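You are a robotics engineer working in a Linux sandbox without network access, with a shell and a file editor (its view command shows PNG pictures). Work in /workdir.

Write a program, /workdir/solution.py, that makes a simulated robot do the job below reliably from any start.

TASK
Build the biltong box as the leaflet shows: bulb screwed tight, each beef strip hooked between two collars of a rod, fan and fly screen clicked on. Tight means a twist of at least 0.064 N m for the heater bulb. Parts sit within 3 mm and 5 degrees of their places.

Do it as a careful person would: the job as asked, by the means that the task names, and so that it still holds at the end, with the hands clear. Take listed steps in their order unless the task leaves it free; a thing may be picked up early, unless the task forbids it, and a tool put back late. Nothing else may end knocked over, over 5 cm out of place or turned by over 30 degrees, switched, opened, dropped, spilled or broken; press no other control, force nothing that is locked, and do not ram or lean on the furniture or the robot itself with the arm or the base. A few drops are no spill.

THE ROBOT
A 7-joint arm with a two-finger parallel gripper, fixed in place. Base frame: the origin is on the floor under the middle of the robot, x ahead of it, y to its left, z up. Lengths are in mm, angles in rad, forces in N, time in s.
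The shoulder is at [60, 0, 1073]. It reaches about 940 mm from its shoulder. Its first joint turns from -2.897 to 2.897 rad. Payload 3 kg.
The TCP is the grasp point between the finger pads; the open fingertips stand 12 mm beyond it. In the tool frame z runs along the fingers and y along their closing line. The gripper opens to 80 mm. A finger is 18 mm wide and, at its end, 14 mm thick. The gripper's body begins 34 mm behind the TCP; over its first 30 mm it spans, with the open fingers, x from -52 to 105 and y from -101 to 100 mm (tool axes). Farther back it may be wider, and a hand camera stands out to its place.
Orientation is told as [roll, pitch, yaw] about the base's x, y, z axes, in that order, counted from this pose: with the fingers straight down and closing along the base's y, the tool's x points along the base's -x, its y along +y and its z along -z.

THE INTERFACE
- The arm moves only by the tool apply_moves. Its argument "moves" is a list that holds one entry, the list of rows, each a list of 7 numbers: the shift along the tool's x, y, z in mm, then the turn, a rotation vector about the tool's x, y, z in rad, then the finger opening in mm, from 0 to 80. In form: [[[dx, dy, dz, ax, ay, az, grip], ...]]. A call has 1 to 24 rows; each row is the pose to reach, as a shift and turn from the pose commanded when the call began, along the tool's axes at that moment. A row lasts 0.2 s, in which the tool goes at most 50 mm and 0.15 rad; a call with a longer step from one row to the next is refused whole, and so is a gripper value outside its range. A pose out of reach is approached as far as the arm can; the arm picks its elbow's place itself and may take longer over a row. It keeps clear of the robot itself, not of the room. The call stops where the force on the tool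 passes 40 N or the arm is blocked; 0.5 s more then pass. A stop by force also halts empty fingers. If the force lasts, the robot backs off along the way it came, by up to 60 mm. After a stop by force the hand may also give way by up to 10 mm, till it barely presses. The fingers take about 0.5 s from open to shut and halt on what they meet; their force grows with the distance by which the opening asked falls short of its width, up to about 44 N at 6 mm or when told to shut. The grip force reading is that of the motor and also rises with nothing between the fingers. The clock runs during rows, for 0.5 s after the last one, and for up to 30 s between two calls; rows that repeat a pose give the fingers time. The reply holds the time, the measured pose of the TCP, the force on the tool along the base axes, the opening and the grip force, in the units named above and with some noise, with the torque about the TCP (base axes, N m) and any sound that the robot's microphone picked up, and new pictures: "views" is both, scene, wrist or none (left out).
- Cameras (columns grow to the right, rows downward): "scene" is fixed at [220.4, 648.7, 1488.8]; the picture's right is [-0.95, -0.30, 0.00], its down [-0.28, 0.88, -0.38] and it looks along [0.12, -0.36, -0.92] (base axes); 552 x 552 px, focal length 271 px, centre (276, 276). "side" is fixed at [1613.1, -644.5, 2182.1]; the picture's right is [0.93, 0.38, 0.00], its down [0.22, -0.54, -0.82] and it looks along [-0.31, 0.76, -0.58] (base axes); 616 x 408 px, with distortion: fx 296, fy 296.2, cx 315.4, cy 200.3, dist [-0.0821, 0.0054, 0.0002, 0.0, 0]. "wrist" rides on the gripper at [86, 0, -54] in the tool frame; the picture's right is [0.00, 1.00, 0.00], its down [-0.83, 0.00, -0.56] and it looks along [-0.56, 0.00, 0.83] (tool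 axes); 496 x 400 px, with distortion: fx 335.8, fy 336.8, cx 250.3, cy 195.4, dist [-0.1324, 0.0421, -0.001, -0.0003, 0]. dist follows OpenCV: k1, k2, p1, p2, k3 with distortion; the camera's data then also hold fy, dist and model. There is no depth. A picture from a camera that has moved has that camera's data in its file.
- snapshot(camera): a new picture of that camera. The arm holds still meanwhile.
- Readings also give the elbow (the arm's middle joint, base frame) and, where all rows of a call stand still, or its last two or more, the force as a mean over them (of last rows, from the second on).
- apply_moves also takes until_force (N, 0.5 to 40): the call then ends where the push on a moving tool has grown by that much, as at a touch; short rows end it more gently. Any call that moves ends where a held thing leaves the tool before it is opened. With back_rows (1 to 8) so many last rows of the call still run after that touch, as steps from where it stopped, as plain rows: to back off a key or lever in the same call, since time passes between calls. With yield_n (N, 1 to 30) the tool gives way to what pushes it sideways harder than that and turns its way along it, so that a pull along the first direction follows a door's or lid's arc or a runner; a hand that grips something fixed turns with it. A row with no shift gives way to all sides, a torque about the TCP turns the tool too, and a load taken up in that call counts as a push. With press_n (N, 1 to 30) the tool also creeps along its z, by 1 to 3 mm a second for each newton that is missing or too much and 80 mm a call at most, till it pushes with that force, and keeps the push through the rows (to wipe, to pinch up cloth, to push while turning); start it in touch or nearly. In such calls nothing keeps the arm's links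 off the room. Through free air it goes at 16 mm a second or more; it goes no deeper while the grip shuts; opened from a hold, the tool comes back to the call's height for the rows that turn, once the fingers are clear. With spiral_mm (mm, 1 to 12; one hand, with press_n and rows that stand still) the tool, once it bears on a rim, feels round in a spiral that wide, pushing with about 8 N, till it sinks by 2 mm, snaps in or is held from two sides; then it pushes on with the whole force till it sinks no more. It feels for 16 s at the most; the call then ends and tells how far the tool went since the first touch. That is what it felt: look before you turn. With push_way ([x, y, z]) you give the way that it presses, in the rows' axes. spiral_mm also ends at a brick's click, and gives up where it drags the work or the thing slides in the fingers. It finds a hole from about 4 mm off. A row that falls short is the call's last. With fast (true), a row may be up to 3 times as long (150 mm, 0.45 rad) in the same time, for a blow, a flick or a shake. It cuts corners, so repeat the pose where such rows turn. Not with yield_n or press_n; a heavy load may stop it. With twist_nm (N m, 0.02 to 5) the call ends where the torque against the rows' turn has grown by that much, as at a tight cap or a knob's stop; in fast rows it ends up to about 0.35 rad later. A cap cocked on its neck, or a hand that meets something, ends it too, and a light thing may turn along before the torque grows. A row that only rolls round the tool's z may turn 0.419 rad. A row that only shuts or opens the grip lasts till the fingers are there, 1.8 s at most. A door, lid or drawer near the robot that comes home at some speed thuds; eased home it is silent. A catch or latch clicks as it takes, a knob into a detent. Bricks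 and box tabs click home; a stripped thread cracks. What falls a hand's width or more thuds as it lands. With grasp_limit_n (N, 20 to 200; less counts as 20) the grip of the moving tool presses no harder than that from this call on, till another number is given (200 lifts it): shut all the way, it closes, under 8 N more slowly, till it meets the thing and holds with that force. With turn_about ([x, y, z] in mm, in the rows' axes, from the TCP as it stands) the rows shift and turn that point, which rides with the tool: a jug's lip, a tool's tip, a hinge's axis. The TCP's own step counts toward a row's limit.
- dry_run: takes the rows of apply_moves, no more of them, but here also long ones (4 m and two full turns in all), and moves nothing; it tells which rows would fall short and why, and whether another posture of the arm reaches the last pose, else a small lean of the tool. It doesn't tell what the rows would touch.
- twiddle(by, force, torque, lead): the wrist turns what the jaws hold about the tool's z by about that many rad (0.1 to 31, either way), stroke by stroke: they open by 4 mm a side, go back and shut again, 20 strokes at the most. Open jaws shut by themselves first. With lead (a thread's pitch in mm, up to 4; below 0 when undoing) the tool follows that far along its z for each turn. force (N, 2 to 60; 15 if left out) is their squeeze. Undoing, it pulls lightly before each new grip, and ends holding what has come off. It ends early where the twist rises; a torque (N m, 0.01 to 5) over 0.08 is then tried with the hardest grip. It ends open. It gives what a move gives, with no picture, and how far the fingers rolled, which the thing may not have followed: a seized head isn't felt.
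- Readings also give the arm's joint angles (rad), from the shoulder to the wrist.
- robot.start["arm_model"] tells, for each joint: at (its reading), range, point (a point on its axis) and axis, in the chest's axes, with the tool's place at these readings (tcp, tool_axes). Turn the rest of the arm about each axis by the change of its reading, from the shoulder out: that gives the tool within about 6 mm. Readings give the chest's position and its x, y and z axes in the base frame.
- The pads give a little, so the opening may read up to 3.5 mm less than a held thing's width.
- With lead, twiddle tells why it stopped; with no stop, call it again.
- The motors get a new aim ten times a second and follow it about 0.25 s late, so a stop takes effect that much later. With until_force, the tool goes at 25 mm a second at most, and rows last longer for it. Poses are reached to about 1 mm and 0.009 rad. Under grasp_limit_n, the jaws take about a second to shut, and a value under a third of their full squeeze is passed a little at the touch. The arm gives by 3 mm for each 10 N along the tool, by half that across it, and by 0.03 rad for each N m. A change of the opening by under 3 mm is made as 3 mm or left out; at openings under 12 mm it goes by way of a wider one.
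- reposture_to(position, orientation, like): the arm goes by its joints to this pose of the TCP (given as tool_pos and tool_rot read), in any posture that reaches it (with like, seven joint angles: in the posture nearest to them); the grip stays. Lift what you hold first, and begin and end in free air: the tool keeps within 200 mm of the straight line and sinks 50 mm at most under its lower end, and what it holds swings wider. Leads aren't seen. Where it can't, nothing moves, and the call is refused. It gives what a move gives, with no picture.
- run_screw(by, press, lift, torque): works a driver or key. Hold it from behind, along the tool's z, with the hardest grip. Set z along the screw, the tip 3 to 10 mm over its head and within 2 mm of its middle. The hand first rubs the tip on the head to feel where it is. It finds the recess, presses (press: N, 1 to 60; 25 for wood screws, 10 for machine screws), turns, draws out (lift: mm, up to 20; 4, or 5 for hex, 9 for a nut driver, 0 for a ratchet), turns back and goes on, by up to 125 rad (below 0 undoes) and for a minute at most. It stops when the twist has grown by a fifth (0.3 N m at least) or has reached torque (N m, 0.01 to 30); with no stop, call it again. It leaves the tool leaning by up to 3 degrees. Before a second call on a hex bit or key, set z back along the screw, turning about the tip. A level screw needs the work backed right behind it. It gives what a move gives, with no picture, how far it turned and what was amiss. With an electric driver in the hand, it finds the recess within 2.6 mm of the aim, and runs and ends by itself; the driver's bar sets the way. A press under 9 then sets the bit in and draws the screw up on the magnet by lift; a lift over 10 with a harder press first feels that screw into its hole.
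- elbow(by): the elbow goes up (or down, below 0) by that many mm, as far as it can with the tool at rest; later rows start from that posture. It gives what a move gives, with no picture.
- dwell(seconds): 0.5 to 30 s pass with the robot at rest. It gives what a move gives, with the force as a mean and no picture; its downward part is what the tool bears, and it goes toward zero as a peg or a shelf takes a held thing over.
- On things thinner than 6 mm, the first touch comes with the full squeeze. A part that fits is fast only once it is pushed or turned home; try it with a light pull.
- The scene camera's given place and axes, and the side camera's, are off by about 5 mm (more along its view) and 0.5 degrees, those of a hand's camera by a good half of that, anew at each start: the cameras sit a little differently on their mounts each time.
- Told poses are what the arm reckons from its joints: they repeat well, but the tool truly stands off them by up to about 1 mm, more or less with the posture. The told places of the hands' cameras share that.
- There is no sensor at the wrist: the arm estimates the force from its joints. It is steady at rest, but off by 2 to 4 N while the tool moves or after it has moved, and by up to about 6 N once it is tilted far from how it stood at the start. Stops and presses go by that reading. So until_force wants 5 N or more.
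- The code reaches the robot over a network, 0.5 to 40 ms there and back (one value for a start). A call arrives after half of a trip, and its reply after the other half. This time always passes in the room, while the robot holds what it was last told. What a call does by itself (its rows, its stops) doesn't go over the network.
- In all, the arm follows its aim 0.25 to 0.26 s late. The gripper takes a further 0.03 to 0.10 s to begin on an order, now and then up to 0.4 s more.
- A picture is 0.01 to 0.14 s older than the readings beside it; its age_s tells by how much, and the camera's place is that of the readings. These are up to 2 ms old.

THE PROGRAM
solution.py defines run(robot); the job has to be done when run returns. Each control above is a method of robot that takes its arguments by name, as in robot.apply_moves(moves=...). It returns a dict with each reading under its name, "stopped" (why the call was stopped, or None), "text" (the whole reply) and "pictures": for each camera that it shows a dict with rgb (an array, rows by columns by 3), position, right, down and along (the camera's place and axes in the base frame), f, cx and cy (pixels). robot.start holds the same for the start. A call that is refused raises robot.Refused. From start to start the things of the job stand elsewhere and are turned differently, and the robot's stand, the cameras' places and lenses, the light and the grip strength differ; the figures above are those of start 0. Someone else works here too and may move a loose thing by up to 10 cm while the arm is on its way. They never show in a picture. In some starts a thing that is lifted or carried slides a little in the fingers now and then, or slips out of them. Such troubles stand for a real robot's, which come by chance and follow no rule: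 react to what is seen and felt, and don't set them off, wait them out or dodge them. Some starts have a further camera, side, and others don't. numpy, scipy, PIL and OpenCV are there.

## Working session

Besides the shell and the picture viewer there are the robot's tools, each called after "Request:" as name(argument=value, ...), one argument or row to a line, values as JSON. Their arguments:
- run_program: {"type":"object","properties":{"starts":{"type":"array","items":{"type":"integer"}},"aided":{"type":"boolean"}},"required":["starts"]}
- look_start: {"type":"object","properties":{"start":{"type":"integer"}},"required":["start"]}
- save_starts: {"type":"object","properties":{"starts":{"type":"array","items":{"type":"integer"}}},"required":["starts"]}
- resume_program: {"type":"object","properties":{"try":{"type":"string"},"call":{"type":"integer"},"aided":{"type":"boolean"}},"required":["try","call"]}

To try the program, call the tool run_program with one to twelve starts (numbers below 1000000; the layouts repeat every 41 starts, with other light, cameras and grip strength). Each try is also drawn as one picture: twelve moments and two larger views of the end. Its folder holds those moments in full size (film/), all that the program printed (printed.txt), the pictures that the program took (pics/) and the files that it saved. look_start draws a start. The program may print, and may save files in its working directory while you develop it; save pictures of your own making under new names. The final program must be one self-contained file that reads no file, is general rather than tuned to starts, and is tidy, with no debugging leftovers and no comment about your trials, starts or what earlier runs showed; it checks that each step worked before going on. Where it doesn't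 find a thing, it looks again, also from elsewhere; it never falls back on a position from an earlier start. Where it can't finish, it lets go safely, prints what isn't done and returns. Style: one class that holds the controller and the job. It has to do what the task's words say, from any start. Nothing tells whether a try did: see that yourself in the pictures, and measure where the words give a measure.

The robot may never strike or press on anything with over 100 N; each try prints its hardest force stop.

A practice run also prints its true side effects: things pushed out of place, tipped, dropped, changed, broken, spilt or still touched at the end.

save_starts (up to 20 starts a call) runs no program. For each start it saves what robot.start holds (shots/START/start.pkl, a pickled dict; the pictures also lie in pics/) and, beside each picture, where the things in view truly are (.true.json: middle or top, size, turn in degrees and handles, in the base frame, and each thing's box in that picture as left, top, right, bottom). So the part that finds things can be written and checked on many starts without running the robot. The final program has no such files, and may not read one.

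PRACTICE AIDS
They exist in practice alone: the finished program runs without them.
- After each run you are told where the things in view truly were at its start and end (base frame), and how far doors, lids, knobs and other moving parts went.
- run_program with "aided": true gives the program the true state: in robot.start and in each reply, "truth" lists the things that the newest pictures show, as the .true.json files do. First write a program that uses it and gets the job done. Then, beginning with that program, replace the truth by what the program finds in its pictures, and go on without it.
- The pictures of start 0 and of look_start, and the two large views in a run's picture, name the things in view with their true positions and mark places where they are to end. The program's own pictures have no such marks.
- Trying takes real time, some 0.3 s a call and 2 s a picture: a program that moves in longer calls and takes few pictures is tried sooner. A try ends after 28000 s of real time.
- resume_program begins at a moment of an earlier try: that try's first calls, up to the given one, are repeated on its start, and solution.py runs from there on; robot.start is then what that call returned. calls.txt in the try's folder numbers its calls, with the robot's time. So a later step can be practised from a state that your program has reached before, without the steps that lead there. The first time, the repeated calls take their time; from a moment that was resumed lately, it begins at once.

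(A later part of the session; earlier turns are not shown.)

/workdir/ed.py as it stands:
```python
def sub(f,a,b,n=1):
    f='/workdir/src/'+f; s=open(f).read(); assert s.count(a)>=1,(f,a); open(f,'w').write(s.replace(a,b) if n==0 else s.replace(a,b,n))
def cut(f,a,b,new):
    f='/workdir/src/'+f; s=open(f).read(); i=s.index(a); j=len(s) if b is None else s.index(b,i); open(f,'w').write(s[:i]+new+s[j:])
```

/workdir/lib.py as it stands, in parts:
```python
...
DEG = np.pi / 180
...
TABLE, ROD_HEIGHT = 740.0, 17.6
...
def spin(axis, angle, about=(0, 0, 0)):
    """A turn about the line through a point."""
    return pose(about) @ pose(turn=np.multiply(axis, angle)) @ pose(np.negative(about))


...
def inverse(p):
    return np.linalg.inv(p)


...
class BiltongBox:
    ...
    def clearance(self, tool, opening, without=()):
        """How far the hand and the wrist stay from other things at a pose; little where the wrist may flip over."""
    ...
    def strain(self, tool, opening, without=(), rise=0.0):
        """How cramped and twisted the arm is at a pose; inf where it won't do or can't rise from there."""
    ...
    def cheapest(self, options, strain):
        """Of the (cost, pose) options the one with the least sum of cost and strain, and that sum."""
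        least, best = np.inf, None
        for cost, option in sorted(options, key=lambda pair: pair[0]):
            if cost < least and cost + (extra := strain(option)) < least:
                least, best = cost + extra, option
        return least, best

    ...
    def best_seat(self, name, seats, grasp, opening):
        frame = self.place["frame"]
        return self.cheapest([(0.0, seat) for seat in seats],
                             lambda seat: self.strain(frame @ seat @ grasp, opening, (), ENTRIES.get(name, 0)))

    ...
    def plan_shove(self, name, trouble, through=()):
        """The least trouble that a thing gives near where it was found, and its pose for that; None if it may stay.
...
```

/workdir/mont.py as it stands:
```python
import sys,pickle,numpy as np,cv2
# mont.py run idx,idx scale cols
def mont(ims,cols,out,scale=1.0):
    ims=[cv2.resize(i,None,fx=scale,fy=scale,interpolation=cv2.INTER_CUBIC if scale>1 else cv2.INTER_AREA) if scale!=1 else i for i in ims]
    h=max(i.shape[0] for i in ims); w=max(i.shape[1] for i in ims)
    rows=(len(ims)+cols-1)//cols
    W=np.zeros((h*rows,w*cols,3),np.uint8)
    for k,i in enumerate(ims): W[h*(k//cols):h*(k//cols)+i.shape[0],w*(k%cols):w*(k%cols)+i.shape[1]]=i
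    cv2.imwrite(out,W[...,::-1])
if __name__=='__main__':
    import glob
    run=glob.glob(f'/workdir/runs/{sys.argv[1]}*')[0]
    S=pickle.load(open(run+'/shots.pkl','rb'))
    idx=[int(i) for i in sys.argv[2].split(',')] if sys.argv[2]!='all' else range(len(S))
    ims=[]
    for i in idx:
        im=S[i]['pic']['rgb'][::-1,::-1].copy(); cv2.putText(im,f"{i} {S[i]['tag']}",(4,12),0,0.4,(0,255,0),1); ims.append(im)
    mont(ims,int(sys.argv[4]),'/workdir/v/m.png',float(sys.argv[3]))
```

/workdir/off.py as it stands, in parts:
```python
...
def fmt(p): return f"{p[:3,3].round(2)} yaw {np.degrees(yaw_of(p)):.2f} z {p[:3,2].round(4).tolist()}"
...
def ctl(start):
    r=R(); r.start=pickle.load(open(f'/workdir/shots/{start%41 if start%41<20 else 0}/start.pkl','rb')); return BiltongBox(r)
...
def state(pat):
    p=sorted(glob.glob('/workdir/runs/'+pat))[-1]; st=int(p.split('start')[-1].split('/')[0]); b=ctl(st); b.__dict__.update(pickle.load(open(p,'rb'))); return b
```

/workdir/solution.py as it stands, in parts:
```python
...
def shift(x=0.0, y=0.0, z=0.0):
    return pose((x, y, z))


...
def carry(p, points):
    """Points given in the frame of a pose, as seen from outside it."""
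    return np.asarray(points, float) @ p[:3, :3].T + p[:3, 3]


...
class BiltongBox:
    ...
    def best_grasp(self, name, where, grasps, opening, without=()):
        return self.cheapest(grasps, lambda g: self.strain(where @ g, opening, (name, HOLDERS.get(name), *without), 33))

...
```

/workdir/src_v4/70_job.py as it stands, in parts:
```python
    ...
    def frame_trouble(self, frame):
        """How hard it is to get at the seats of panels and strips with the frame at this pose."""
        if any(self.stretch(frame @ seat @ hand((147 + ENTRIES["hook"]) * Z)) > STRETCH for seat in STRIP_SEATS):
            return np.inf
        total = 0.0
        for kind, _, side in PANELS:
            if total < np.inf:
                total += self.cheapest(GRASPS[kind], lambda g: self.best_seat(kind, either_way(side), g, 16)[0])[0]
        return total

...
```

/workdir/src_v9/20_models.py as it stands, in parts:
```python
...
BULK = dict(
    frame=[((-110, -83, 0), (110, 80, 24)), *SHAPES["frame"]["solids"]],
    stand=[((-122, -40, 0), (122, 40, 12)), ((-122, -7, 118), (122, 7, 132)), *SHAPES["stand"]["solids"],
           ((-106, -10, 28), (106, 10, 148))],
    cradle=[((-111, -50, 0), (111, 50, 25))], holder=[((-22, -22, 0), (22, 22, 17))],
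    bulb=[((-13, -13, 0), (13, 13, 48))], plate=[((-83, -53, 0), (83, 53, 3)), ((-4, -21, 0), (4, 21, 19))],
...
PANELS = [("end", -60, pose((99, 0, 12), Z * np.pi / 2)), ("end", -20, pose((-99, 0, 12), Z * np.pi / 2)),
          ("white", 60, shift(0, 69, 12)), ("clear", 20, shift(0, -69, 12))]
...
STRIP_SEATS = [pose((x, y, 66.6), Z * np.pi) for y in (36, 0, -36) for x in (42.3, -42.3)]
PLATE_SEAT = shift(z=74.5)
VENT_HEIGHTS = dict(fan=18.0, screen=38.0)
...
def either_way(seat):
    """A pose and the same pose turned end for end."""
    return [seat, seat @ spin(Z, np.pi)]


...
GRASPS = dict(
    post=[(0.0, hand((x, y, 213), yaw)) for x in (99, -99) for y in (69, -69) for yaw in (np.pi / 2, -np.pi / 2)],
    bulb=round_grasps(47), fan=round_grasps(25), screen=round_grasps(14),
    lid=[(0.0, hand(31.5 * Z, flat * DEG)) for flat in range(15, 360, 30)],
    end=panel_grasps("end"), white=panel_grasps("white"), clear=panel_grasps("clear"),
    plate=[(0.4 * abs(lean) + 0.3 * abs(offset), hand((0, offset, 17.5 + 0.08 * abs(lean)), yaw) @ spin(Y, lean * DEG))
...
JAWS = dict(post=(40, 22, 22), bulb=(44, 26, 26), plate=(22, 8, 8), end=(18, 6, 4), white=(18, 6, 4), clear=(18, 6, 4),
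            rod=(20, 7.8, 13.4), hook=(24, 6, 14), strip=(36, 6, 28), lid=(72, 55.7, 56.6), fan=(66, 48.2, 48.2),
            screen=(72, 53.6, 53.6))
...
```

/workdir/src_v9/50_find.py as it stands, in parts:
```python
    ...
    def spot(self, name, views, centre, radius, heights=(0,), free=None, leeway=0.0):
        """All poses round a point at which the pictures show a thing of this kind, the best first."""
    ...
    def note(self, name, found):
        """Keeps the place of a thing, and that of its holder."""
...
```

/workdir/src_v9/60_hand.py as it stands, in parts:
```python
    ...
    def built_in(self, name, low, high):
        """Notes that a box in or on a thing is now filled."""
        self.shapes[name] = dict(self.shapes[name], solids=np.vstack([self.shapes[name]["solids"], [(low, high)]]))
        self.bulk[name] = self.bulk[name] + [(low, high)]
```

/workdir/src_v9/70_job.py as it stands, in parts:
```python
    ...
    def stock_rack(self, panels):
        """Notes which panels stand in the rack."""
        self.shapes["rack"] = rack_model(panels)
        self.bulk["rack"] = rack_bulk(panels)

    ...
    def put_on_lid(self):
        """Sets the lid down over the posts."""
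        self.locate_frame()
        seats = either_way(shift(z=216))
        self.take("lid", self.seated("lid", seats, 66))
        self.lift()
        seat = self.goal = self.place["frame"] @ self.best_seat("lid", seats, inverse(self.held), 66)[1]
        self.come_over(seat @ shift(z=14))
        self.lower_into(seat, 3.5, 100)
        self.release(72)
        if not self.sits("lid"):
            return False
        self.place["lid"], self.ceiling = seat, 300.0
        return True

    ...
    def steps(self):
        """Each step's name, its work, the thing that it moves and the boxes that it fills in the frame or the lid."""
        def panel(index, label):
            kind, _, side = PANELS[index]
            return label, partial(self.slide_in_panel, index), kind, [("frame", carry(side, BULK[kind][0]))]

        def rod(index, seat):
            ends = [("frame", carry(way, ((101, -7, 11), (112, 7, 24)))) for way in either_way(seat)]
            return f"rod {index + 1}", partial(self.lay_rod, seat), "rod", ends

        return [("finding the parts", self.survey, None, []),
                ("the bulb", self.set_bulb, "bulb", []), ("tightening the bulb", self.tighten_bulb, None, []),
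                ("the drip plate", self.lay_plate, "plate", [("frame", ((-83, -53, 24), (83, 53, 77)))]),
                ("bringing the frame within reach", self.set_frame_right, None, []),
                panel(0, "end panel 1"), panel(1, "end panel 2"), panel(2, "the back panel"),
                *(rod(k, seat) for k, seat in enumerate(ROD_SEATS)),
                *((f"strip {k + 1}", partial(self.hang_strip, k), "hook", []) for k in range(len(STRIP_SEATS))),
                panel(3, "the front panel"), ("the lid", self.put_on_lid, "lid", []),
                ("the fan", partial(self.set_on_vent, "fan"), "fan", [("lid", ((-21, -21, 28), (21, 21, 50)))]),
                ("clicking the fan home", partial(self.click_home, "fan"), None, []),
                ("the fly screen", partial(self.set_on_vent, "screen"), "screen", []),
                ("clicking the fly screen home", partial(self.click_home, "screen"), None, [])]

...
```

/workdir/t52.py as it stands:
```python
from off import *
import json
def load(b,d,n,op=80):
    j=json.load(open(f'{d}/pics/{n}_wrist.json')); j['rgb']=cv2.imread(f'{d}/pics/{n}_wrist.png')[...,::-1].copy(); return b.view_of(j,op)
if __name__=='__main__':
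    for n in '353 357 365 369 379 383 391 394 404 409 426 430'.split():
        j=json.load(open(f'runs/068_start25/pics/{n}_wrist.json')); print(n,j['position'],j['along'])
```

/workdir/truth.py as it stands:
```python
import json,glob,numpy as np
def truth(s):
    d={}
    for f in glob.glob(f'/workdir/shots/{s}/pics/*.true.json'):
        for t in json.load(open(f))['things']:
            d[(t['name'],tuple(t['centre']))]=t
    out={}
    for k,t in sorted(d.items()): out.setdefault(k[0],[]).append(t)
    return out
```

```bash
cd /workdir; cat src/65_fallen.py; sed -n '/def gap/,/def cheapest/p' src/45_room.py; ls runs/*/state_panel2_* | awk -F/ '{print $2}' | tr '\n' ' '
```

```text
    # ------------------------------------------------------------------ picking up a fallen strip

    def leaning_strain(self, tool, opening, without=(), steepest=-0.5):
        """The strain of a pose in which the hand may lean far; it has to keep off the table and the joints' stops."""
        if tool[2, 2] > steepest or self.tips_over_table(tool, opening) < -5:
            return np.inf
        strain = self.strain(tool, opening, without, 33)
        joints = self.joints_for(tool) if strain < np.inf else None
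        if joints is None:
            return np.inf
        slack = np.abs(self.joint_range - joints[:, None])[4:].min()
        return strain + 30 * (1 + tool[2, 2]) + 300 * max(0.0, 0.35 - slack)

    def clear_of_bar(self, where, tool):
        """The pose of a tool that holds a strip, drawn aside till the strip is no longer under the stand's bar."""
        stand = self.place["stand"]
        x, y, z = carry(inverse(stand) @ where, STRIP_POINTS).T
        below = (abs(x) < 130) & (z < 118)
        under = below & (abs(y) < 14)
        if not under.any():
            return tool
        side = np.copysign(1.0, carry(inverse(stand) @ tool, -WRIST_BACK * Z)[1])
        aside, rise = side * (17 - np.min(side * y[below])), np.clip(90 - z[under].max(), 6, 36)
        return pose(aside * stand[:3, 1] + rise * Z) @ tool

    def picking_strain(self, where, tool, opening):
        """The strain of taking a strip with the tool at this pose; inf if the way out and up is not free."""
        strain = self.leaning_strain(tool, opening, ("strip",))
        if strain == np.inf:
            return strain
        out = self.clear_of_bar(where, tool)
        if any(self.gap(carry(shift(z=rise) @ out, HAND), ("strip",)) < 1 for rise in (35, 70, 105)):
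            return np.inf
        return strain if out is tool else max(strain, self.leaning_strain(out, opening, ("strip",)))

    def strip_grasp(self, where, grasps, opening, then=lambda grasp: 0.0):
        """The cost of the best of these grasps on a strip at this pose, with that of what follows, and that grasp."""
        self.place["strip"] = where
        costs = [cost + self.picking_strain(where, where @ grasp, opening) if cost < np.inf else cost
                 for cost, grasp in grasps]
        del self.place["strip"]
        return self.cheapest(zip(costs, (grasp for _, grasp in grasps)), then)

    def meat_grasp(self, where, then):
        """The best way to take a strip by its meat, which the fingers may have to turn as they shut.

        Gives its cost, the strip's pose when turned, the grasp, and how much wider the fingers must open for that.
        """
        best, margin = (np.inf, where, None, 0.0), min(self.gap(carry(where, STRIP_POINTS)), 2.0) - 1.5
        for turn, (height, grasps) in itertools.product((0, 25, -25, 50, -50), MEAT_GRASPS.items()):
            turned, wider = spin(Z, turn * DEG, carry(where, height * Z)) @ where, 0.55 * abs(turn)
            if (turn == 0 or best[0] == np.inf) and self.gap(carry(turned, STRIP_POINTS)) > margin:
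                cost, grasp = self.strip_grasp(turned, grasps, JAWS["strip"][0] + wider, then)
                best = min(best, (cost + wider, turned, grasp, wider), key=lambda way: way[0])
        return best

    def pick_strip(self, name, where, grasp, wider=0.0):
        """Takes a fallen strip and frees it from what it hangs on, leans on or lies under."""
        self.grip = JAWS[name][0] + wider
        tool = where @ grasp
        out = self.clear_of_bar(where, tool)
        back, far = (self.within_reach(shift(z=25) @ start @ shift(z=-30)) for start in (tool, out))
        self.travel(far)
        if out is not tool:
            self.feel(back, 8)
        self.feel(tool @ shift(z=-12), 8)
        if not self.grasp(name, where, grasp, wider):
            self.feel(back)
            self.feel(far)
            raise RuntimeError("the fallen strip could not be picked up")
        crook = carry(inverse(self.place["stand"]) @ where, 125 * Z)
        if np.hypot(crook[1], crook[2] - 125) < 6 or where[2, 2] > 0.96 and where[2, 3] > TABLE + 50:
            self.unhook(self.origin)
        elif not (self.feel(out @ inverse(tool) @ self.aim) and self.feel(far)):
            self.release(JAWS[name][0])
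            raise RuntimeError("the fallen strip is caught on something")

    def draw_strip_out(self, where, trouble):
        """Draws a lying strip out into the open with the fingertips on top of it. False if there is no room."""
        points = carry(where, STRIP_POINTS)
        margin = min(self.gap(points), 2.0) - 1.5
        touches = [(cost + 30 * (height > 100), pose(carry(where, height * Z)) @ touch)
                   for height in (45, 66, 87, 140) for cost, touch in round_grasps(17, 56)]
        touches = [(cost + self.leaning_strain(touch, 0), touch) for cost, touch in touches]
        touches = sorted((pair for pair in touches if pair[0] < np.inf), key=lambda pair: pair[0])[:25]
        options = []
        for angle, length in itertools.product(np.arange(16) * np.pi / 8, (40, 70) * bool(touches)):
            way = length * np.array([np.cos(angle), np.sin(angle), 0])
            if all(self.gap(points + share * way) > margin for share in (0.2, 0.5, 0.8)):
                cost = trouble(pose(way) @ where) + 2 * self.crowding(pose(way) @ where)
                options += [(cost + extra, (touch, pose(way) @ touch)) for extra, touch in touches]
        stroke = self.cheapest(options, lambda ends: self.strain(ends[1], 0) + self.strain(between(*ends, 0.5), 0))[1]
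        if stroke is None:
            return False
        start, end = stroke
        self.trace("draw", start, end)
        self.grip = 0.0
        self.travel(self.hover(start, 40))
        self.feel(shift(z=6) @ start, 5)
        self.feel(shift(z=-12) @ start, 5, 2)
        self.move(end @ inverse(start) @ self.aim, step=4, press_n=6, push_way=(-self.aim[2, :3]).tolist())
        self.st("drawn")
        self.resync()
        return True

    def crowding(self, where):
        """How much too near a strip's meat is to the frame, to the stand and to what lies beyond the parts."""
        meat = carry(where, 66 * Z)
        room = [np.linalg.norm(np.maximum(np.abs(carry(inverse(self.place[name]), meat)[:2]) - half, 0))
                for name, half in (("frame", (110, 80)), ("stand", (122, 12)))]
        return max(0.0, 110 - room[0]) + 0.5 * max(0.0, 60 - room[1]) + max(0.0, self.beyond_things(meat) - 10)

    def rests_on_lid(self):
        """Poses in which a strip lies flat on the lid with its tab over the edge."""
        rims = [shift(110, y) for y in (55, -55)] + [pose((x, 80, 0), Z * np.pi / 2) for x in (-80, -55, 55, 80)]
        return [side @ rim @ pose(28 * Z, Y * np.pi / 2) @ pose(-118 * Z, Z * np.pi / 2)
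                for side in either_way(self.place["lid"]) for rim in rims]

    def best_rest(self, rests, grasp):
        """The cost of laying a strip that is held like this at one of the (cost, pose) rests, and the pose for that."""
        rolls = [spin(Z, k * np.pi / 6) for k in range(12)]
        roll = min(rolls, key=lambda roll: (roll @ grasp)[1, 2])
        return self.cheapest([(cost, rest @ roll) for cost, rest in rests],
                             lambda rest: self.leaning_strain(rest @ grasp, 36, ("lid",)))

    def best_peg(self, peg, grasp):
        return self.cheapest([(0.0, way) for way in either_way(self.place["stand"] @ peg)],
                             lambda way: self.leaning_strain(way @ grasp, 16, ("stand",), -0.4))

    def rehang_strip(self, index):
        """Finds a strip that has fallen and hangs it back on the stand. True if it hangs in its seat after all."""
        peg = shift(x=max(37 * index - 110, -84))
        for name in self.place.keys() & {"hook", "strip"}:
            self.fallen = np.r_[self.place.pop(name)[:2, 3], TABLE + 40]
        tab_grasps = [(cost + self.best_peg(peg, grasp)[0], grasp) for cost, grasp in TAB_GRASPS]
        by_tab = partial(self.strip_grasp, grasps=tab_grasps, opening=JAWS["hook"][0])
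        costs = [by_tab(rest)[0] for rest in self.rests_on_lid()]
        by_meat = partial(self.meat_grasp, then=lambda grasp: self.best_rest(zip(costs, self.rests_on_lid()), grasp)[0])
        for _ in range(6):
            self.grip = 80.0
            where = self.find_strip(index)
            self.fallen = carry(where, 88 * Z)
            astray = np.linalg.norm(self.fallen - carry(self.place["frame"] @ STRIP_SEATS[index], 88 * Z))
            if astray < 5 and where[2, 2] > 0.98:
                return True
            if (grasp := by_tab(where)[1]) is not None:
                self.trace("by tab", by_tab(where)[0], grasp)
                self.pick_strip("hook", where, grasp)
                self.pegs[index], self.origin = peg, self.best_peg(peg, grasp)[1]
                self.put_back()
                self.set_frame_right()
                return False
            _, turned, grasp, wider = by_meat(where)
            if grasp is not None:
                self.trace("by meat", _, wider, grasp)
                self.locate_lid()
                self.pick_strip("strip", turned, grasp, wider)
                rest = self.best_rest(zip(costs, self.rests_on_lid()), grasp)[1]
                if rest is None:
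                    raise RuntimeError("there is no room to lay the strip down")
                self.trace("lay", 0, carry(rest, 88 * Z), rest[:3, 2])
                self.set_down(rest)
                self.fallen = carry(rest, 88 * Z)
                del self.place["strip"]
            elif where[2, 2] > 0.45 or not self.draw_strip_out(where, lambda spot: min(by_meat(spot)[0], 200.0)):
                if not self.slide_frame(lambda _: 4 * self.crowding(where)):
                    break
        raise RuntimeError("the fallen strip is out of reach")
    def gap(self, points, without=()):
        """How near these points come to the things on the table, up to 30 mm."""
        least, points = 30.0, points[points[:, 2] < TABLE + self.ceiling + 10]
        for name in self.place.keys() - set(without):
            boxes, local = np.array(self.bulk[name]), (points - self.place[name][:3, 3]) @ self.place[name][:3, :3]
            for axis in range(3):
                low, high = boxes[:, 0, axis].min() - 30, boxes[:, 1, axis].max() + 30
                local = local[(local[:, axis] > low) & (local[:, axis] < high)]
            if len(local):
                beyond = np.maximum(boxes[:, :1] - local, local - boxes[:, 1:])
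                gaps = np.linalg.norm(np.maximum(beyond, 0), axis=2) + np.minimum(beyond.max(axis=2), 0)
                least = min(least, gaps.min())
        return least

    def clearance(self, tool, opening, without=()):
        """How far the hand and the wrist stay from other things at a pose; little where the wrist may flip over."""
        fingers = [(x, side * (opening / 2 + y), z) for x in (-9.5, 9.5) for side in (1, -1)
                   for y, z in ((0, 12), (14, 12), (15, 0), (16, -10), (20, -17), (24, -24), (28, -30))]
        body = carry(tool, HAND)
        room = min(self.gap(body), body[:, 2].min() - TABLE, self.gap(carry(tool, fingers), without))
        if room < 0 or carry(tool, -WRIST_BACK * Z)[2] - 160 * np.hypot(*tool[:2, 2]) > TABLE + 310:
            return room
        joints = self.joints_for(tool)
        if joints is None:
            return -np.inf
        points, axes, _ = self.links(joints)
        housing = carry(pose(points[5], np.c_[axes[4], np.cross(axes[5], axes[4]), axes[5]]), HOUSING)
        outer = housing[::3][(housing[::3] - points[5]) @ axes[5] > 40]
        wrist = np.vstack([housing, *(outer - back * axes[4] for back in (40, 80, 120))])
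        flipping = max(2.0, 20 - 100 * max(-0.25 - joints[5], abs(joints[4]) - 1.9))
        return min(room, 0.8 * (self.gap(wrist) - 5), wrist[:, 2].min() - TABLE - 10, flipping)

    def strain(self, tool, opening, without=(), rise=0.0):
        """How cramped and twisted the arm is at a pose; inf where it won't do or can't rise from there."""
        stretches = self.stretch([tool + shift(z=height) - np.eye(4) for height in (0, rise, 50, 100, 150, 200)])
        if stretches[:2].max() > STRETCH or stretches.min() < FOLDED:
            return np.inf
        twist = self.twist(tool)[0]
        room = self.clearance(tool, opening, without) if -2.25 < twist < 3.82 else 0.0
        if room <= 1:
            return np.inf
        cramped = max(0.0, 20 - room) ** 2 / 12 + max(0.0, stretches[:2].max() + 6 - STRETCH)
        return cramped + 1.5 * abs(twist) + 12 * (not -1.9 < twist < 3.4) + self.trespass(tool)

    def cheapest(self, options, strain):
030_start0 030_start2 030_start3 033_start1 034_start4 034_start5 034_start6 035_start10 035_start12 035_start8 035_start9 036_start11 036_start13 036_start14 036_start15 036_start16 036_start17 036_start19 036_start7 038_start10 038_start14 038_start16 038_start18 038_start5 046_start14 046_start15 048_start15 048_start4 048_start41 048_start42 048_start43 050_start15 050_start18 050_start44 050_start45 050_start46 050_start47 050_start48 050_start49 050_start50 050_start51 050_start52 050_start53 055_start54 055_start55 055_start56 055_start57 056_start54 056_start55 056_start56 056_start57 063_start58 063_start59 063_start60 063_start82 063_start83 063_start84 063_start85 063_start88 064_start87 065_start86 
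```

```bash
cd /workdir; grep -n "built_in" -A4 src/60_hand.py; python3 - <<'E'
from ed import *
sub('60_hand.py','''"""Notes that a box in or on a thing is now filled."""''','''"""Notes that a box in or on a thing is now filled; the hand rises straight, so it must not get under it."""''')
sub('60_hand.py','''self.bulk[name] = self.bulk[name] + [(low, high)]''','''self.bulk[name] = self.bulk[name] + [((*low[:2], 0), high)]''')
sub('20_models.py','''PLATE_SEAT = shift(z=74.5)''','''PLATE_SEAT, LID_SEAT = shift(z=74.5), shift(z=216)''')
sub('70_job.py','seats = either_way(shift(z=216))','seats = either_way(LID_SEAT)')
cut('70_job.py','''        """Each step's name, its work''','''        return [("finding''','''        """Each step's name, its work, the thing that it moves and the boxes that count as filled after it."""
        def panel(index, label, *rooms):
            kind, _, side = PANELS[index]
            return label, partial(self.slide_in_panel, index), kind, [("frame", carry(side, BULK[kind][0])), *rooms]

        rod_ends = [("frame", carry(way, ((101, -7, 11), (113, 7, 24))))
                    for seat in ROD_SEATS for way in either_way(seat)]
''')
sub('70_job.py','''panel(2, "the back panel"),
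                *(rod(k, seat) for k, seat in enumerate(ROD_SEATS)),''','''panel(2, "the back panel", *rod_ends),
                *((f"rod {k + 1}", partial(self.lay_rod, seat), "rod", []) for k, seat in enumerate(ROD_SEATS)),''')
sub('70_job.py','''panel(3, "the front panel"), ("the lid", self.put_on_lid, "lid", []),''','''panel(3, "the front panel", ("stand", BULK["stand"][1])),
                ("the lid", self.put_on_lid, "lid", [("frame", carry(LID_SEAT, BULK["lid"][0]))]),''')
E
grep -n "216" src/*.py; sed -n '/def slide_frame/,/def lay_plate/p' src/70_job.py; sed -n '/def rack_trouble/,/def ease_out/p' src/70_job.py; ./build.sh; cp final_v1.py solution.py
cat > t54.py <<'E'
from off import *
import sys
from multiprocessing import Pool
def one(d):
    out=[d]
    try:
        b=state(d+'/state_panel2_*'); b.__dict__.setdefault('barred',[]); b.__dict__.setdefault('homes',{}); b.__dict__.setdefault('left',{})
        S=b.steps(); old=list(b.bulk['frame'])
        def cost(n,w): return round(b.best_grasp(n,w,GRASPS[n],JAWS[n][0])[0],1)
        rods=[b.place['rod']]*('rod' in b.place)+[b.place['cradle']@r for r in b.spare_rods]; b.place.pop('rod',None)
        a=[cost('rod',r) for r in rods]
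        for whole,c in S[7][3][1:]: b.built_in(whole,*np.sort(c,axis=0))
        out+=['rods',a,[cost('rod',r) for r in rods]]
        b.place.pop('lid',None); b.place['lid']=b.place['frame']@LID_SEAT; b.ceiling=300
        b.bulk['stand']=BULK['stand'][:-1]; b.stock_rack([])
        new=b.bulk['frame']; b.bulk['frame']=old+[np.sort(S[17][3][0][1],axis=0)]
        a=[cost(n,b.place[n]) for n in('fan','screen')]
        b.bulk['frame']=new
        for k in(17,18):
            for whole,c in S[k][3]: b.built_in(whole,*np.sort(c,axis=0))
        out+=['fan/screen',a,[cost(n,b.place[n]) for n in('fan','screen')]]
    except Exception as e: out.append(repr(e))
    return out
if __name__=='__main__':
    D=sorted({p.split('/')[1] for p in glob.glob('runs/0[456]*/state_panel2_*')})
    for o in Pool(4).imap(one,D): print(*o)
E
python3 t54.py 2>&1 | sed 's/np.float64//g'
```

```text
232:    def built_in(self, name, low, high):
233-        """Notes that a box in or on a thing is now filled."""
234-        self.shapes[name] = dict(self.shapes[name], solids=np.vstack([self.shapes[name]["solids"], [(low, high)]]))
235-        self.bulk[name] = self.bulk[name] + [(low, high)]
src/20_models.py:181:PLATE_SEAT, LID_SEAT = shift(z=74.5), shift(z=216)
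    def slide_frame(self, trouble):
        """Slides the frame to where it gives less trouble, if that is worth it. False if it is left where it is."""
        frame = self.locate_frame()
        goal = self.plan_shove("frame", trouble)[1]
        if goal is not None:
            handles = [(part, frame @ seat) for part, seat in self.handles]
            usable = [h for h in handles if self.best_grasp(*h, GRASPS[h[0]], JAWS[h[0]][0], ("frame",))[0] < 40]
            self.shove("frame", goal, *(usable + handles[-1:])[0])
        return goal is not None

    def clear_plate(self):
        """Slides the frame aside if its posts leave no room to take the plate."""
        self.slide_frame(lambda _: self.best_grasp("plate", self.place["plate"], GRASPS["plate"], 22)[0]
                         + self.best_seat("plate", either_way(PLATE_SEAT), hand(17.5 * Z, np.pi / 2), 22)[0])

    def frame_trouble(self, frame):
        """How hard it is to get at the seats of panels and strips, and at the rods, with the frame at this pose."""
        if any(self.stretch(frame @ seat @ hand((147 + ENTRIES["hook"]) * Z)) > STRETCH for seat in STRIP_SEATS):
            return np.inf
        total = 2 * max(0.0, 430 - self.span("frame", frame)[0])
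        for kind, _, side in PANELS:
            if total < np.inf:
                total += self.cheapest(GRASPS[kind], lambda g: self.best_seat(kind, either_way(side), g, 16)[0])[0]
        return total

    def set_frame_right(self):
        """Slides the frame to where its seats are within reach, if it has to."""
        for _ in range(3):
            if not self.slide_frame(self.frame_trouble):
                break
        return self.frame_trouble(self.place["frame"]) < np.inf

    def lay_plate(self):
    def rack_trouble(self, panels, grasps, rack):
        """How hard it is to get at these panels with the rack at this pose."""
        total = 0.0
        for (kind, slot, _), options in sorted(zip(panels, grasps), key=lambda pair: -pair[0][1]):
            if total < np.inf:
                total += min(self.panel_ways(kind, rack @ shift(y=slot), options))
        return total

    def clear_way_for_rack(self, trouble):
        """Slides the lid aside if it stands where the rack is badly needed. Gives the pose for the rack, or None."""
        least, goal = self.plan_shove("rack", trouble)
        ideal, wanted = self.plan_shove("rack", trouble, ("lid",)) if least > 70 else (least, goal)
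        if ideal < least - 25 and wanted is not None:
            swept = self.footprint("rack", wanted, between(self.place["rack"], wanted, 0.5))
            lid = self.locate_lid()
            aside = self.plan_shove("lid", lambda _: 10 * max(0.0, 8 - self.gap(swept, self.place.keys() - {"lid"})))[1]
            if aside is not None:
                self.shove("lid", aside, "lid", lid)
                goal = self.plan_shove("rack", trouble)[1]
        return goal

    def ease_out(self, slot):
046_start14 rods [(15.5), (9.6), (31.9)] [(15.5), (9.6), inf] fan/screen [(0.4), (0.5)] [(0.4), (0.5)]
046_start15 rods [(2.3), (2.5), (32.9)] [(2.3), (2.5), (32.9)] fan/screen [(0.2), (0.6)] [(0.2), (0.6)]
048_start15 rods [(2.3), (2.6), (33.6)] [(2.3), (2.6), (33.6)] fan/screen [(0.2), (0.6)] [(0.2), (0.6)]
048_start4 rods [(2.3), (8.6), (44.0)] [(2.3), (8.6), (44.0)] fan/screen [(1.5), (0.8)] [(1.5), (0.8)]
048_start41 rods [(2.1), (6.3), (22.6)] [(2.1), (6.3), (22.6)] fan/screen [(0.9), (0.2)] [(0.9), (0.2)]
048_start42 rods [(2.1), (2.1), (16.4)] [(2.1), (2.1), (16.4)] fan/screen [(0.0), (13.2)] [(0.0), (13.2)]
048_start43 rods [(2.1), (2.1), (7.9)] [(2.1), (2.1), (7.9)] fan/screen [(0.0), (12.8)] [(0.0), (12.8)]
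050_start15 rods [(2.3), (5.9), (38.1)] [(2.3), (5.9), (38.1)] fan/screen [(0.2), (0.6)] [(0.2), (0.6)]
050_start18 rods [(11.0), (27.1), (47.8)] [(11.0), (27.1), (47.8)] fan/screen [(7.2), (0.3)] [(7.2), (0.3)]
050_start44 rods [(2.0), (16.2), inf] [(2.0), (16.2), inf] fan/screen [(0.6), (0.9)] [(0.6), (0.9)]
050_start45 rods [(2.3), (8.6), (50.5)] [(2.3), (8.6), (50.5)] fan/screen [(1.5), (0.8)] [(1.5), (0.8)]
050_start46 rods [(1.7), (8.6), inf] [(1.7), (8.6), inf] fan/screen [(1.0), (8.2)] [(1.0), (8.2)]
050_start47 rods [(1.7), (1.8), (7.5)] [(1.7), (1.8), (7.5)] fan/screen [(0.4), (8.5)] [(0.4), (8.5)]
050_start48 rods [(2.1), (2.1), (7.9)] [(2.1), (2.1), (7.9)] fan/screen [(0.9), (1.8)] [(0.9), (1.8)]
050_start49 rods [(4.0), (14.3), (42.8)] [(4.0), (14.3), (42.8)] fan/screen [(0.3), (7.0)] [(0.3), (7.0)]
050_start50 rods [(1.8), (1.8), (27.8)] [(1.8), (1.8), (27.8)] fan/screen [(0.7), (2.2)] [(0.7), (2.2)]
050_start51 rods [(15.9), (3.9), (2.7)] [(15.9), (3.9), (2.7)] fan/screen [(0.7), (0.5)] [(0.7), (0.5)]
050_start52 rods [(1.9), (7.4), (26.7)] [(1.9), (7.4), (26.7)] fan/screen [(7.1), (6.6)] [(8.2), (6.6)]
050_start53 rods [(2.1), (9.6), (30.8)] [(2.1), (9.6), (30.8)] fan/screen [(0.2), (6.9)] [(0.2), (6.9)]
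055_start54 rods [(3.6), (1.9), (1.9)] [(3.6), (1.9), (1.9)] fan/screen [(2.1), (2.0)] [(2.1), (2.0)]
055_start55 rods [(15.6), (5.4), (4.7)] [(15.6), (5.9), (10.0)] fan/screen [(0.3), (0.4)] [(0.3), (0.4)]
055_start56 rods [(2.3), (3.1), (27.6)] [(2.3), (3.1), (27.6)] fan/screen [(0.2), (0.6)] [(0.2), (0.6)]
055_start57 rods [(2.2), (9.8), inf] [(2.2), (9.8), inf] fan/screen [(0.2), (12.4)] [(0.2), (12.4)]
056_start54 rods [(3.6), (1.9), (1.9)] [(3.6), (1.9), (1.9)] fan/screen [(2.1), (2.0)] [(2.1), (2.0)]
056_start55 rods [(15.6), (9.1), (24.8)] [(15.6), (9.1), inf] fan/screen [(0.3), (0.5)] [(0.3), (0.5)]
056_start56 rods [(2.3), (2.3), (22.7)] [(2.3), (2.3), (22.7)] fan/screen [(0.2), (0.6)] [(0.2), (0.6)]
056_start57 rods [(2.2), (9.8), inf] [(2.2), (9.8), inf] fan/screen [(0.2), (11.8)] [(0.2), (11.8)]
063_start58 rods [(2.3), (2.3), (22.7)] [(2.3), (2.3), (22.7)] fan/screen [(0.1), (1.3)] [(0.1), (1.3)]
063_start59 rods [(11.2), (27.8), (47.1)] [(11.2), (27.8), (47.1)] fan/screen [(10.1), (0.3)] [(10.1), (0.3)]
063_start60 rods [(7.8), (2.2), (2.2)] [(7.8), (2.2), (2.2)] fan/screen [(0.4), (12.5)] [(0.4), (12.5)]
063_start82 rods [(2.1), (6.0), (22.6)] [(2.1), (6.0), (22.6)] fan/screen [(0.9), (0.2)] [(0.9), (0.2)]
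063_start83 rods [(2.1), (2.1), (16.3)] [(2.1), (2.1), (16.3)] fan/screen [(0.0), (12.8)] [(0.0), (12.8)]
063_start84 rods [(2.1), (2.1), (2.2)] [(2.1), (2.1), (2.2)] fan/screen [(0.0), (12.7)] [(0.0), (12.7)]
063_start85 rods [(2.0), (16.8), inf] [(2.0), (16.8), inf] fan/screen [(0.6), (0.9)] [(0.6), (0.9)]
063_start88 rods [(1.7), (1.8), (7.5)] [(1.7), (1.8), (7.5)] fan/screen [(0.4), (9.2)] [(0.4), (9.2)]
064_start87 rods [(1.7), (7.3), inf] [(1.7), (7.3), inf] fan/screen [(1.0), (8.2)] [(1.0), (8.2)]
065_start86 rods [(2.3), (8.6), (45.2)] [(2.3), (8.6), (45.2)] fan/screen [(1.5), (0.8)] [(1.5), (0.8)]
```

```bash
cd /workdir; cat > t55.py <<'E'
from off import *
import sys,copy
from multiprocessing import Pool
def sim(b):
    res=[]
    for seat in ROD_SEATS:
        seats=either_way(seat)
        if 'rod' not in b.place: b.place['rod']=b.place['cradle']@b.spare_rods.pop(0)
        c,g=b.best_grasp('rod',b.place['rod'],GRASPS['rod'],20)
        if g is None: res.append('NONE'); b.place.pop('rod'); continue
        aim=b.place.pop('rod')@g; room=b.clearance(aim,20,('cradle',)); handle=inverse(b.place['cradle'])@aim
        least,goal=b.plan_shove("cradle", lambda cradle: b.strain(cradle @ handle, 12, ("cradle",)) + sum(b.best_grasp("rod", cradle @ rod, GRASPS["rod"], 20)[0] for rod in b.spare_rods))
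        if goal is not None: b.place['cradle']=b.left['cradle']=goal
        H=inverse(g); rolled=[H@spin(X,r*DEG,ROD_HEIGHT*Z) for r in range(-36,37,3)]
        sc=b.cheapest([(abs(h[1,2])/DEG*.5,h) for h in rolled],lambda h:b.best_seat('rod',seats,inverse(h),16)[0])[0]
        res.append(f"{c:.0f}/r{room:.0f}/{'S' if goal is not None else '-'}/{sc:.0f}")
    return ' '.join(res)
def one(d):
    out=[d]
    try:
        for new in(0,1):
            b=state(d+'/state_panel2_*'); b.__dict__.setdefault('barred',[]); b.__dict__.setdefault('homes',{}); b.__dict__.setdefault('left',{})
            if new:
                for whole,c in b.steps()[7][3][1:]: b.built_in(whole,*np.sort(c,axis=0))
            out.append(sim(b)+'  |')
    except Exception as e: out.append(repr(e))
    return out
if __name__=='__main__':
    D=sorted({p.split('/')[1] for p in glob.glob('runs/0[456]*/state_panel2_*')})
    for o in Pool(4).imap(one,D): print(*o)
E
time python3 t55.py 2>&1 | sed 's/np.float64//g'
```

```text
Still running in the background as job /tmp/bash_jobs.1000/13307e64bb4b (pid 16888).
```

```bash
cd /workdir; cat /tmp/bash_jobs.1000/13307e64bb4b/stdout /tmp/bash_jobs.1000/13307e64bb4b/stderr; cat /tmp/bash_jobs.1000/13307e64bb4b/rc; md5sum solution.py final_v1.py; nproc; ps aux | grep t55 | head
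```

```text
046_start14 16/r15/S/20 3/r20/-/9 8/r12/-/6  | 16/r15/S/20 5/r20/-/9 13/r20/-/7  |
046_start15 2/r20/S/24 2/r20/-/11 8/r15/-/9  | 2/r20/S/24 2/r20/-/11 8/r15/-/9  |
048_start15 2/r20/S/24 2/r20/-/11 8/r15/-/9  | 2/r20/S/24 2/r20/-/11 8/r15/-/9  |
048_start4 2/r20/S/24 2/r20/-/11 8/r15/-/8  | 2/r20/S/24 2/r20/-/11 8/r15/-/8  |
048_start41 2/r20/S/24 2/r20/-/11 6/r16/-/8  | 2/r20/S/24 2/r20/-/11 6/r16/-/8  |
048_start42 2/r20/-/24 2/r20/-/11 16/r15/-/9  | 2/r20/-/24 2/r20/-/11 16/r15/-/9  |
048_start43 2/r20/-/24 2/r20/-/11 8/r15/-/8  | 2/r20/-/24 2/r20/-/11 8/r15/-/8  |
050_start15 2/r20/S/24 2/r20/-/11 3/r18/-/8  | 2/r20/S/24 2/r20/-/11 3/r18/-/8  |
050_start18 11/r13/S/22 4/r17/-/9 23/r10/-/7  | 11/r13/S/22 18/r15/-/5 16/r12/-/7  |
050_start44 2/r20/S/24 2/r20/-/11 7/r15/-/9  | 2/r20/S/24 2/r20/-/11 7/r15/-/9  |
050_start45 2/r20/S/24 2/r20/-/11 8/r15/-/8  | 2/r20/S/24 2/r20/-/11 8/r15/-/8  |
050_start46 2/r20/S/24 2/r20/-/11 7/r15/-/8  | 2/r20/S/24 2/r20/-/11 7/r15/-/8  |
050_start47 2/r20/-/24 2/r20/-/11 7/r15/-/9  | 2/r20/-/24 2/r20/-/11 7/r15/-/9  |
050_start48 2/r20/-/24 2/r20/-/11 8/r15/-/9  | 2/r20/-/24 2/r20/-/11 8/r15/-/9  |
050_start49 4/r20/-/24 14/r10/-/11 43/r2/-/6  | 4/r20/-/24 14/r10/-/11 43/r2/-/6  |
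050_start50 2/r20/-/24 2/r20/S/11 8/r15/-/9  | 2/r20/-/24 2/r20/S/11 8/r15/-/9  |
050_start51 16/r15/-/22 4/r20/-/11 3/r17/-/9  | 16/r15/-/22 4/r20/-/11 3/r17/-/9  |
050_start52 2/r20/S/24 2/r20/-/11 5/r15/-/8  | 2/r20/S/24 2/r20/-/11 5/r15/-/8  |
050_start53 2/r20/S/24 2/r20/-/11 6/r15/-/8  | 2/r20/S/24 2/r20/-/11 6/r15/-/8  |
055_start54 4/r20/-/24 2/r20/-/11 2/r20/-/8  | 4/r20/-/24 2/r20/-/11 2/r20/-/8  |
055_start55 16/r15/-/20 5/r20/-/9 5/r16/-/7  | 16/r15/-/20 6/r18/-/9 10/r11/-/7  |
055_start56 2/r20/S/24 2/r20/-/11 8/r15/-/9  | 2/r20/S/24 2/r20/-/11 8/r15/-/9  |
055_start57 2/r20/S/24 10/r13/-/11 36/r4/S/5  | 2/r20/S/24 10/r13/-/11 36/r4/S/5  |
056_start54 4/r20/-/24 2/r20/-/11 2/r20/-/8  | 4/r20/-/24 2/r20/-/11 2/r20/-/8  |
056_start55 16/r15/S/20 3/r20/-/9 5/r15/-/6  | 16/r15/S/20 5/r20/-/9 12/r10/-/6  |
056_start56 2/r20/-/24 2/r20/-/11 23/r7/-/9  | 2/r20/-/24 2/r20/-/11 23/r7/-/9  |
056_start57 2/r20/S/24 10/r13/-/11 37/r3/S/5  | 2/r20/S/24 10/r13/-/11 37/r3/S/5  |
063_start58 2/r20/S/24 2/r20/-/11 4/r18/-/9  | 2/r20/S/24 2/r20/-/11 4/r18/-/9  |
063_start59 11/r13/S/22 4/r18/-/9 23/r9/-/7  | 11/r13/S/22 17/r16/-/5 19/r18/-/27  |
063_start60 8/r15/-/24 2/r20/-/11 2/r20/-/9  | 8/r15/-/24 2/r20/-/11 2/r20/-/9  |
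063_start82 2/r20/S/24 2/r20/-/11 5/r17/-/8  | 2/r20/S/24 2/r20/-/11 5/r17/-/8  |
063_start83 2/r20/-/24 2/r20/-/11 16/r15/-/9  | 2/r20/-/24 2/r20/-/11 16/r15/-/9  |
063_start84 2/r20/-/24 2/r20/-/11 2/r20/-/9  | 2/r20/-/24 2/r20/-/11 2/r20/-/9  |
063_start85 2/r20/S/24 2/r20/-/11 7/r15/-/9  | 2/r20/S/24 2/r20/-/11 7/r15/-/9  |
063_start88 2/r20/-/24 2/r20/-/11 8/r15/-/9  | 2/r20/-/24 2/r20/-/11 8/r15/-/9  |
064_start87 2/r20/S/24 2/r20/-/11 5/r15/-/8  | 2/r20/S/24 2/r20/-/11 5/r15/-/8  |
065_start86 2/r20/S/24 2/r20/-/11 8/r15/-/8  | 2/r20/S/24 2/r20/-/11 8/r15/-/8  |
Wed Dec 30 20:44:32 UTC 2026

real	10m24.661s
user	20m7.448s
sys	0m0.605s
0
47beed02b4e362b0a3df4cdd3309cf63  solution.py
47beed02b4e362b0a3df4cdd3309cf63  final_v1.py
2
agent    17043  0.0  0.0   4320  2664 ?        S    21:01   0:00 grep t55
```

```bash
cd /workdir; sed -n '/def note/,/def survey/p' src/50_find.py; cat > t56.py <<'E'
from t52 import *
from t55 import sim
F,fix=pickle.load(open('/tmp/f25.pkl','rb'))
b=ctl(0); b.camera_fix=fix; d='runs/068_start25'; b.place['frame']=F
for n in ('331','357','383'):
    v=load(b,d,n); c=carry(v['tool'],135*Z); f=b.spot('rod',[v],c,90); print(n,[fmt(inverse(F)@x) for x in f])
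    if n=='331': first=f
    if n=='357': second=f
    if n=='383': third=f
for label,rods in(('first',first),('second',second),('third',third)):
  for new in(0,1):
    b=ctl(0); b.place['frame']=F; S=b.steps()
    for k in(3,5,6,7):
        for whole,c in (S[k][3] if new else S[k][3][:1]): b.built_in(whole,*np.sort(c,axis=0))
    print(label,new,[round(b.best_grasp('rod',r,GRASPS['rod'],20)[0],1) for r in rods])
    if label=='first' and len(rods)==3:
        b.note('rod',rods); print(sim(b),fmt(inverse(F)@b.place['cradle']))
E
time timeout 400 python3 t56.py; python3 mkfinal.py; python3 lint.py 2>&1 | tail; diff final_v1.py final.py
```

```text
    def note(self, name, found):
        """Keeps the place of a thing, and that of its holder."""
        where = found[0]
        if name in self.place and self.shapes[name]["period"] == np.pi:
            where = max(either_way(where), key=lambda p: p[:3, 0] @ self.place[name][:3, 0])
        elif name == "stand":
            where = max(either_way(where), key=lambda p: self.distance(p @ shift(x=1)))
        if name == "bulb":
            self.place.setdefault("holder", where)
        if name == "rod" and (len(found) > len(self.spare_rods) or "cradle" not in self.place):
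            cradle = self.place["cradle"] = pose(np.mean(found, axis=0)[:3, 3], where[:3, :3])
            where, *others = sorted(found, key=lambda rod: -apart(rod, self.place["frame"]))
            self.spare_rods = [inverse(cradle) @ rod for rod in others]
        self.place[name] = where

    def survey(self):
331 ['[-188.23  -10.79    0.03] yaw 89.76 z [0.0, 0.0, 1.0]', '[-224.28  -10.82    0.03] yaw 89.80 z [0.0, 0.0, 1.0]', '[-152.16  -10.18    0.03] yaw 89.75 z [0.0, 0.0, 1.0]']
357 ['[-228.96   -9.9     0.03] yaw 89.77 z [0.0, 0.0, 1.0]', '[-192.92   -9.99    0.03] yaw 89.82 z [0.0, 0.0, 1.0]']
383 ['[-191.11   -9.8     0.03] yaw 89.85 z [0.0, 0.0, 1.0]']
first 0 [np.float64(34.0), np.float64(2.2), inf]
2/r19/S/22 2/r20/-/9 22/r5/-/6 [-230.23  -10.42    0.03] yaw 89.76 z [0.0, 0.0, 1.0]
first 1 [inf, np.float64(5.8), inf]
6/r20/S/22 4/r18/-/9 18/r15/-/7 [-230.23  -10.42    0.03] yaw 115.76 z [0.0, 0.0, 1.0]
second 0 [np.float64(2.2), np.float64(21.9)]
second 1 [np.float64(4.1), np.float64(82.2)]
third 0 [np.float64(26.1)]
third 1 [np.float64(87.2)]
2081 lines
nodoc unit; nodoc wrap; nodoc shift; nodoc inverse; nodoc rotvec; nodoc yaw_of; nodoc between; nodoc moved; nodoc top_face; nodoc frame_model; nodoc bulb_model; nodoc plate_model; nodoc rod_model; nodoc lid_model; nodoc hook_model; nodoc is_beef; unused arg strip_model y
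nodoc stand_model; nodoc panel_model; unused arg rack_model x
nodoc rack_bulk; nodoc run; nodoc part; nodoc __init__; nodoc tool; nodoc force; nodoc azimuth; nodoc reaches; nodoc line; nodoc sample; nodoc best_grasp; nodoc best_seat; nodoc polar; nodoc distance; nodoc locate_frame; nodoc locate_lid; nodoc hover; nodoc heading; nodoc height_over; nodoc tips_over_table; nodoc lift; nodoc unhook; nodoc best_peg; nodoc match; nodoc posed; nodoc misses; nodoc cost; nodoc best; nodoc sight; nodoc panel; nodoc panel; 350c350
< PLATE_SEAT = shift(z=74.5)
---
> PLATE_SEAT, LID_SEAT = shift(z=74.5), shift(z=216)
1538c1538
<         """Notes that a box in or on a thing is now filled."""
---
>         """Notes that a box in or on a thing is now filled; the hand rises straight, so it must not get under it."""
1540c1540
<         self.bulk[name] = self.bulk[name] + [(low, high)]
---
>         self.bulk[name] = self.bulk[name] + [((*low[:2], 0), high)]
1979c1979
<         seats = either_way(shift(z=216))
---
>         seats = either_way(LID_SEAT)
2024,2025c2024,2025
<         """Each step's name, its work, the thing that it moves and the boxes that it fills in the frame or the lid."""
<         def panel(index, label):
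---
>         """Each step's name, its work, the thing that it moves and the boxes that count as filled after it."""
>         def panel(index, label, *rooms):
2027,2031c2027
<             return label, partial(self.slide_in_panel, index), kind, [("frame", carry(side, BULK[kind][0]))]
< 
<         def rod(index, seat):
<             ends = [("frame", carry(way, ((101, -7, 11), (112, 7, 24)))) for way in either_way(seat)]
<             return f"rod {index + 1}", partial(self.lay_rod, seat), "rod", ends
---
>             return label, partial(self.slide_in_panel, index), kind, [("frame", carry(side, BULK[kind][0])), *rooms]
2032a2029,2030
>         rod_ends = [("frame", carry(way, ((101, -7, 11), (113, 7, 24))))
>                     for seat in ROD_SEATS for way in either_way(seat)]
2037,2038c2035,2036
<                 panel(0, "end panel 1"), panel(1, "end panel 2"), panel(2, "the back panel"),
<                 *(rod(k, seat) for k, seat in enumerate(ROD_SEATS)),
---
>                 panel(0, "end panel 1"), panel(1, "end panel 2"), panel(2, "the back panel", *rod_ends),
>                 *((f"rod {k + 1}", partial(self.lay_rod, seat), "rod", []) for k, seat in enumerate(ROD_SEATS)),
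2040c2038,2039
<                 panel(3, "the front panel"), ("the lid", self.put_on_lid, "lid", []),
---
>                 panel(3, "the front panel", ("stand", BULK["stand"][1])),
>                 ("the lid", self.put_on_lid, "lid", [("frame", carry(LID_SEAT, BULK["lid"][0]))]),
real	0m47.292s
user	0m46.829s
sys	0m0.096s
```

```bash
cd /workdir; python3 - <<'E'
from ed import *
sub('70_job.py','the seats of panels and strips, and at the rods, with the frame','the seats of panels and strips with the frame')
E
python3 mkfinal.py && cp final.py solution.py && cp final.py final_v2.py && cp -r src src_v10 && md5sum solution.py && python3 -c "import solution"
```

```text
2081 lines
dee738c8da6b3ac338967be646736bb4  solution.py
```

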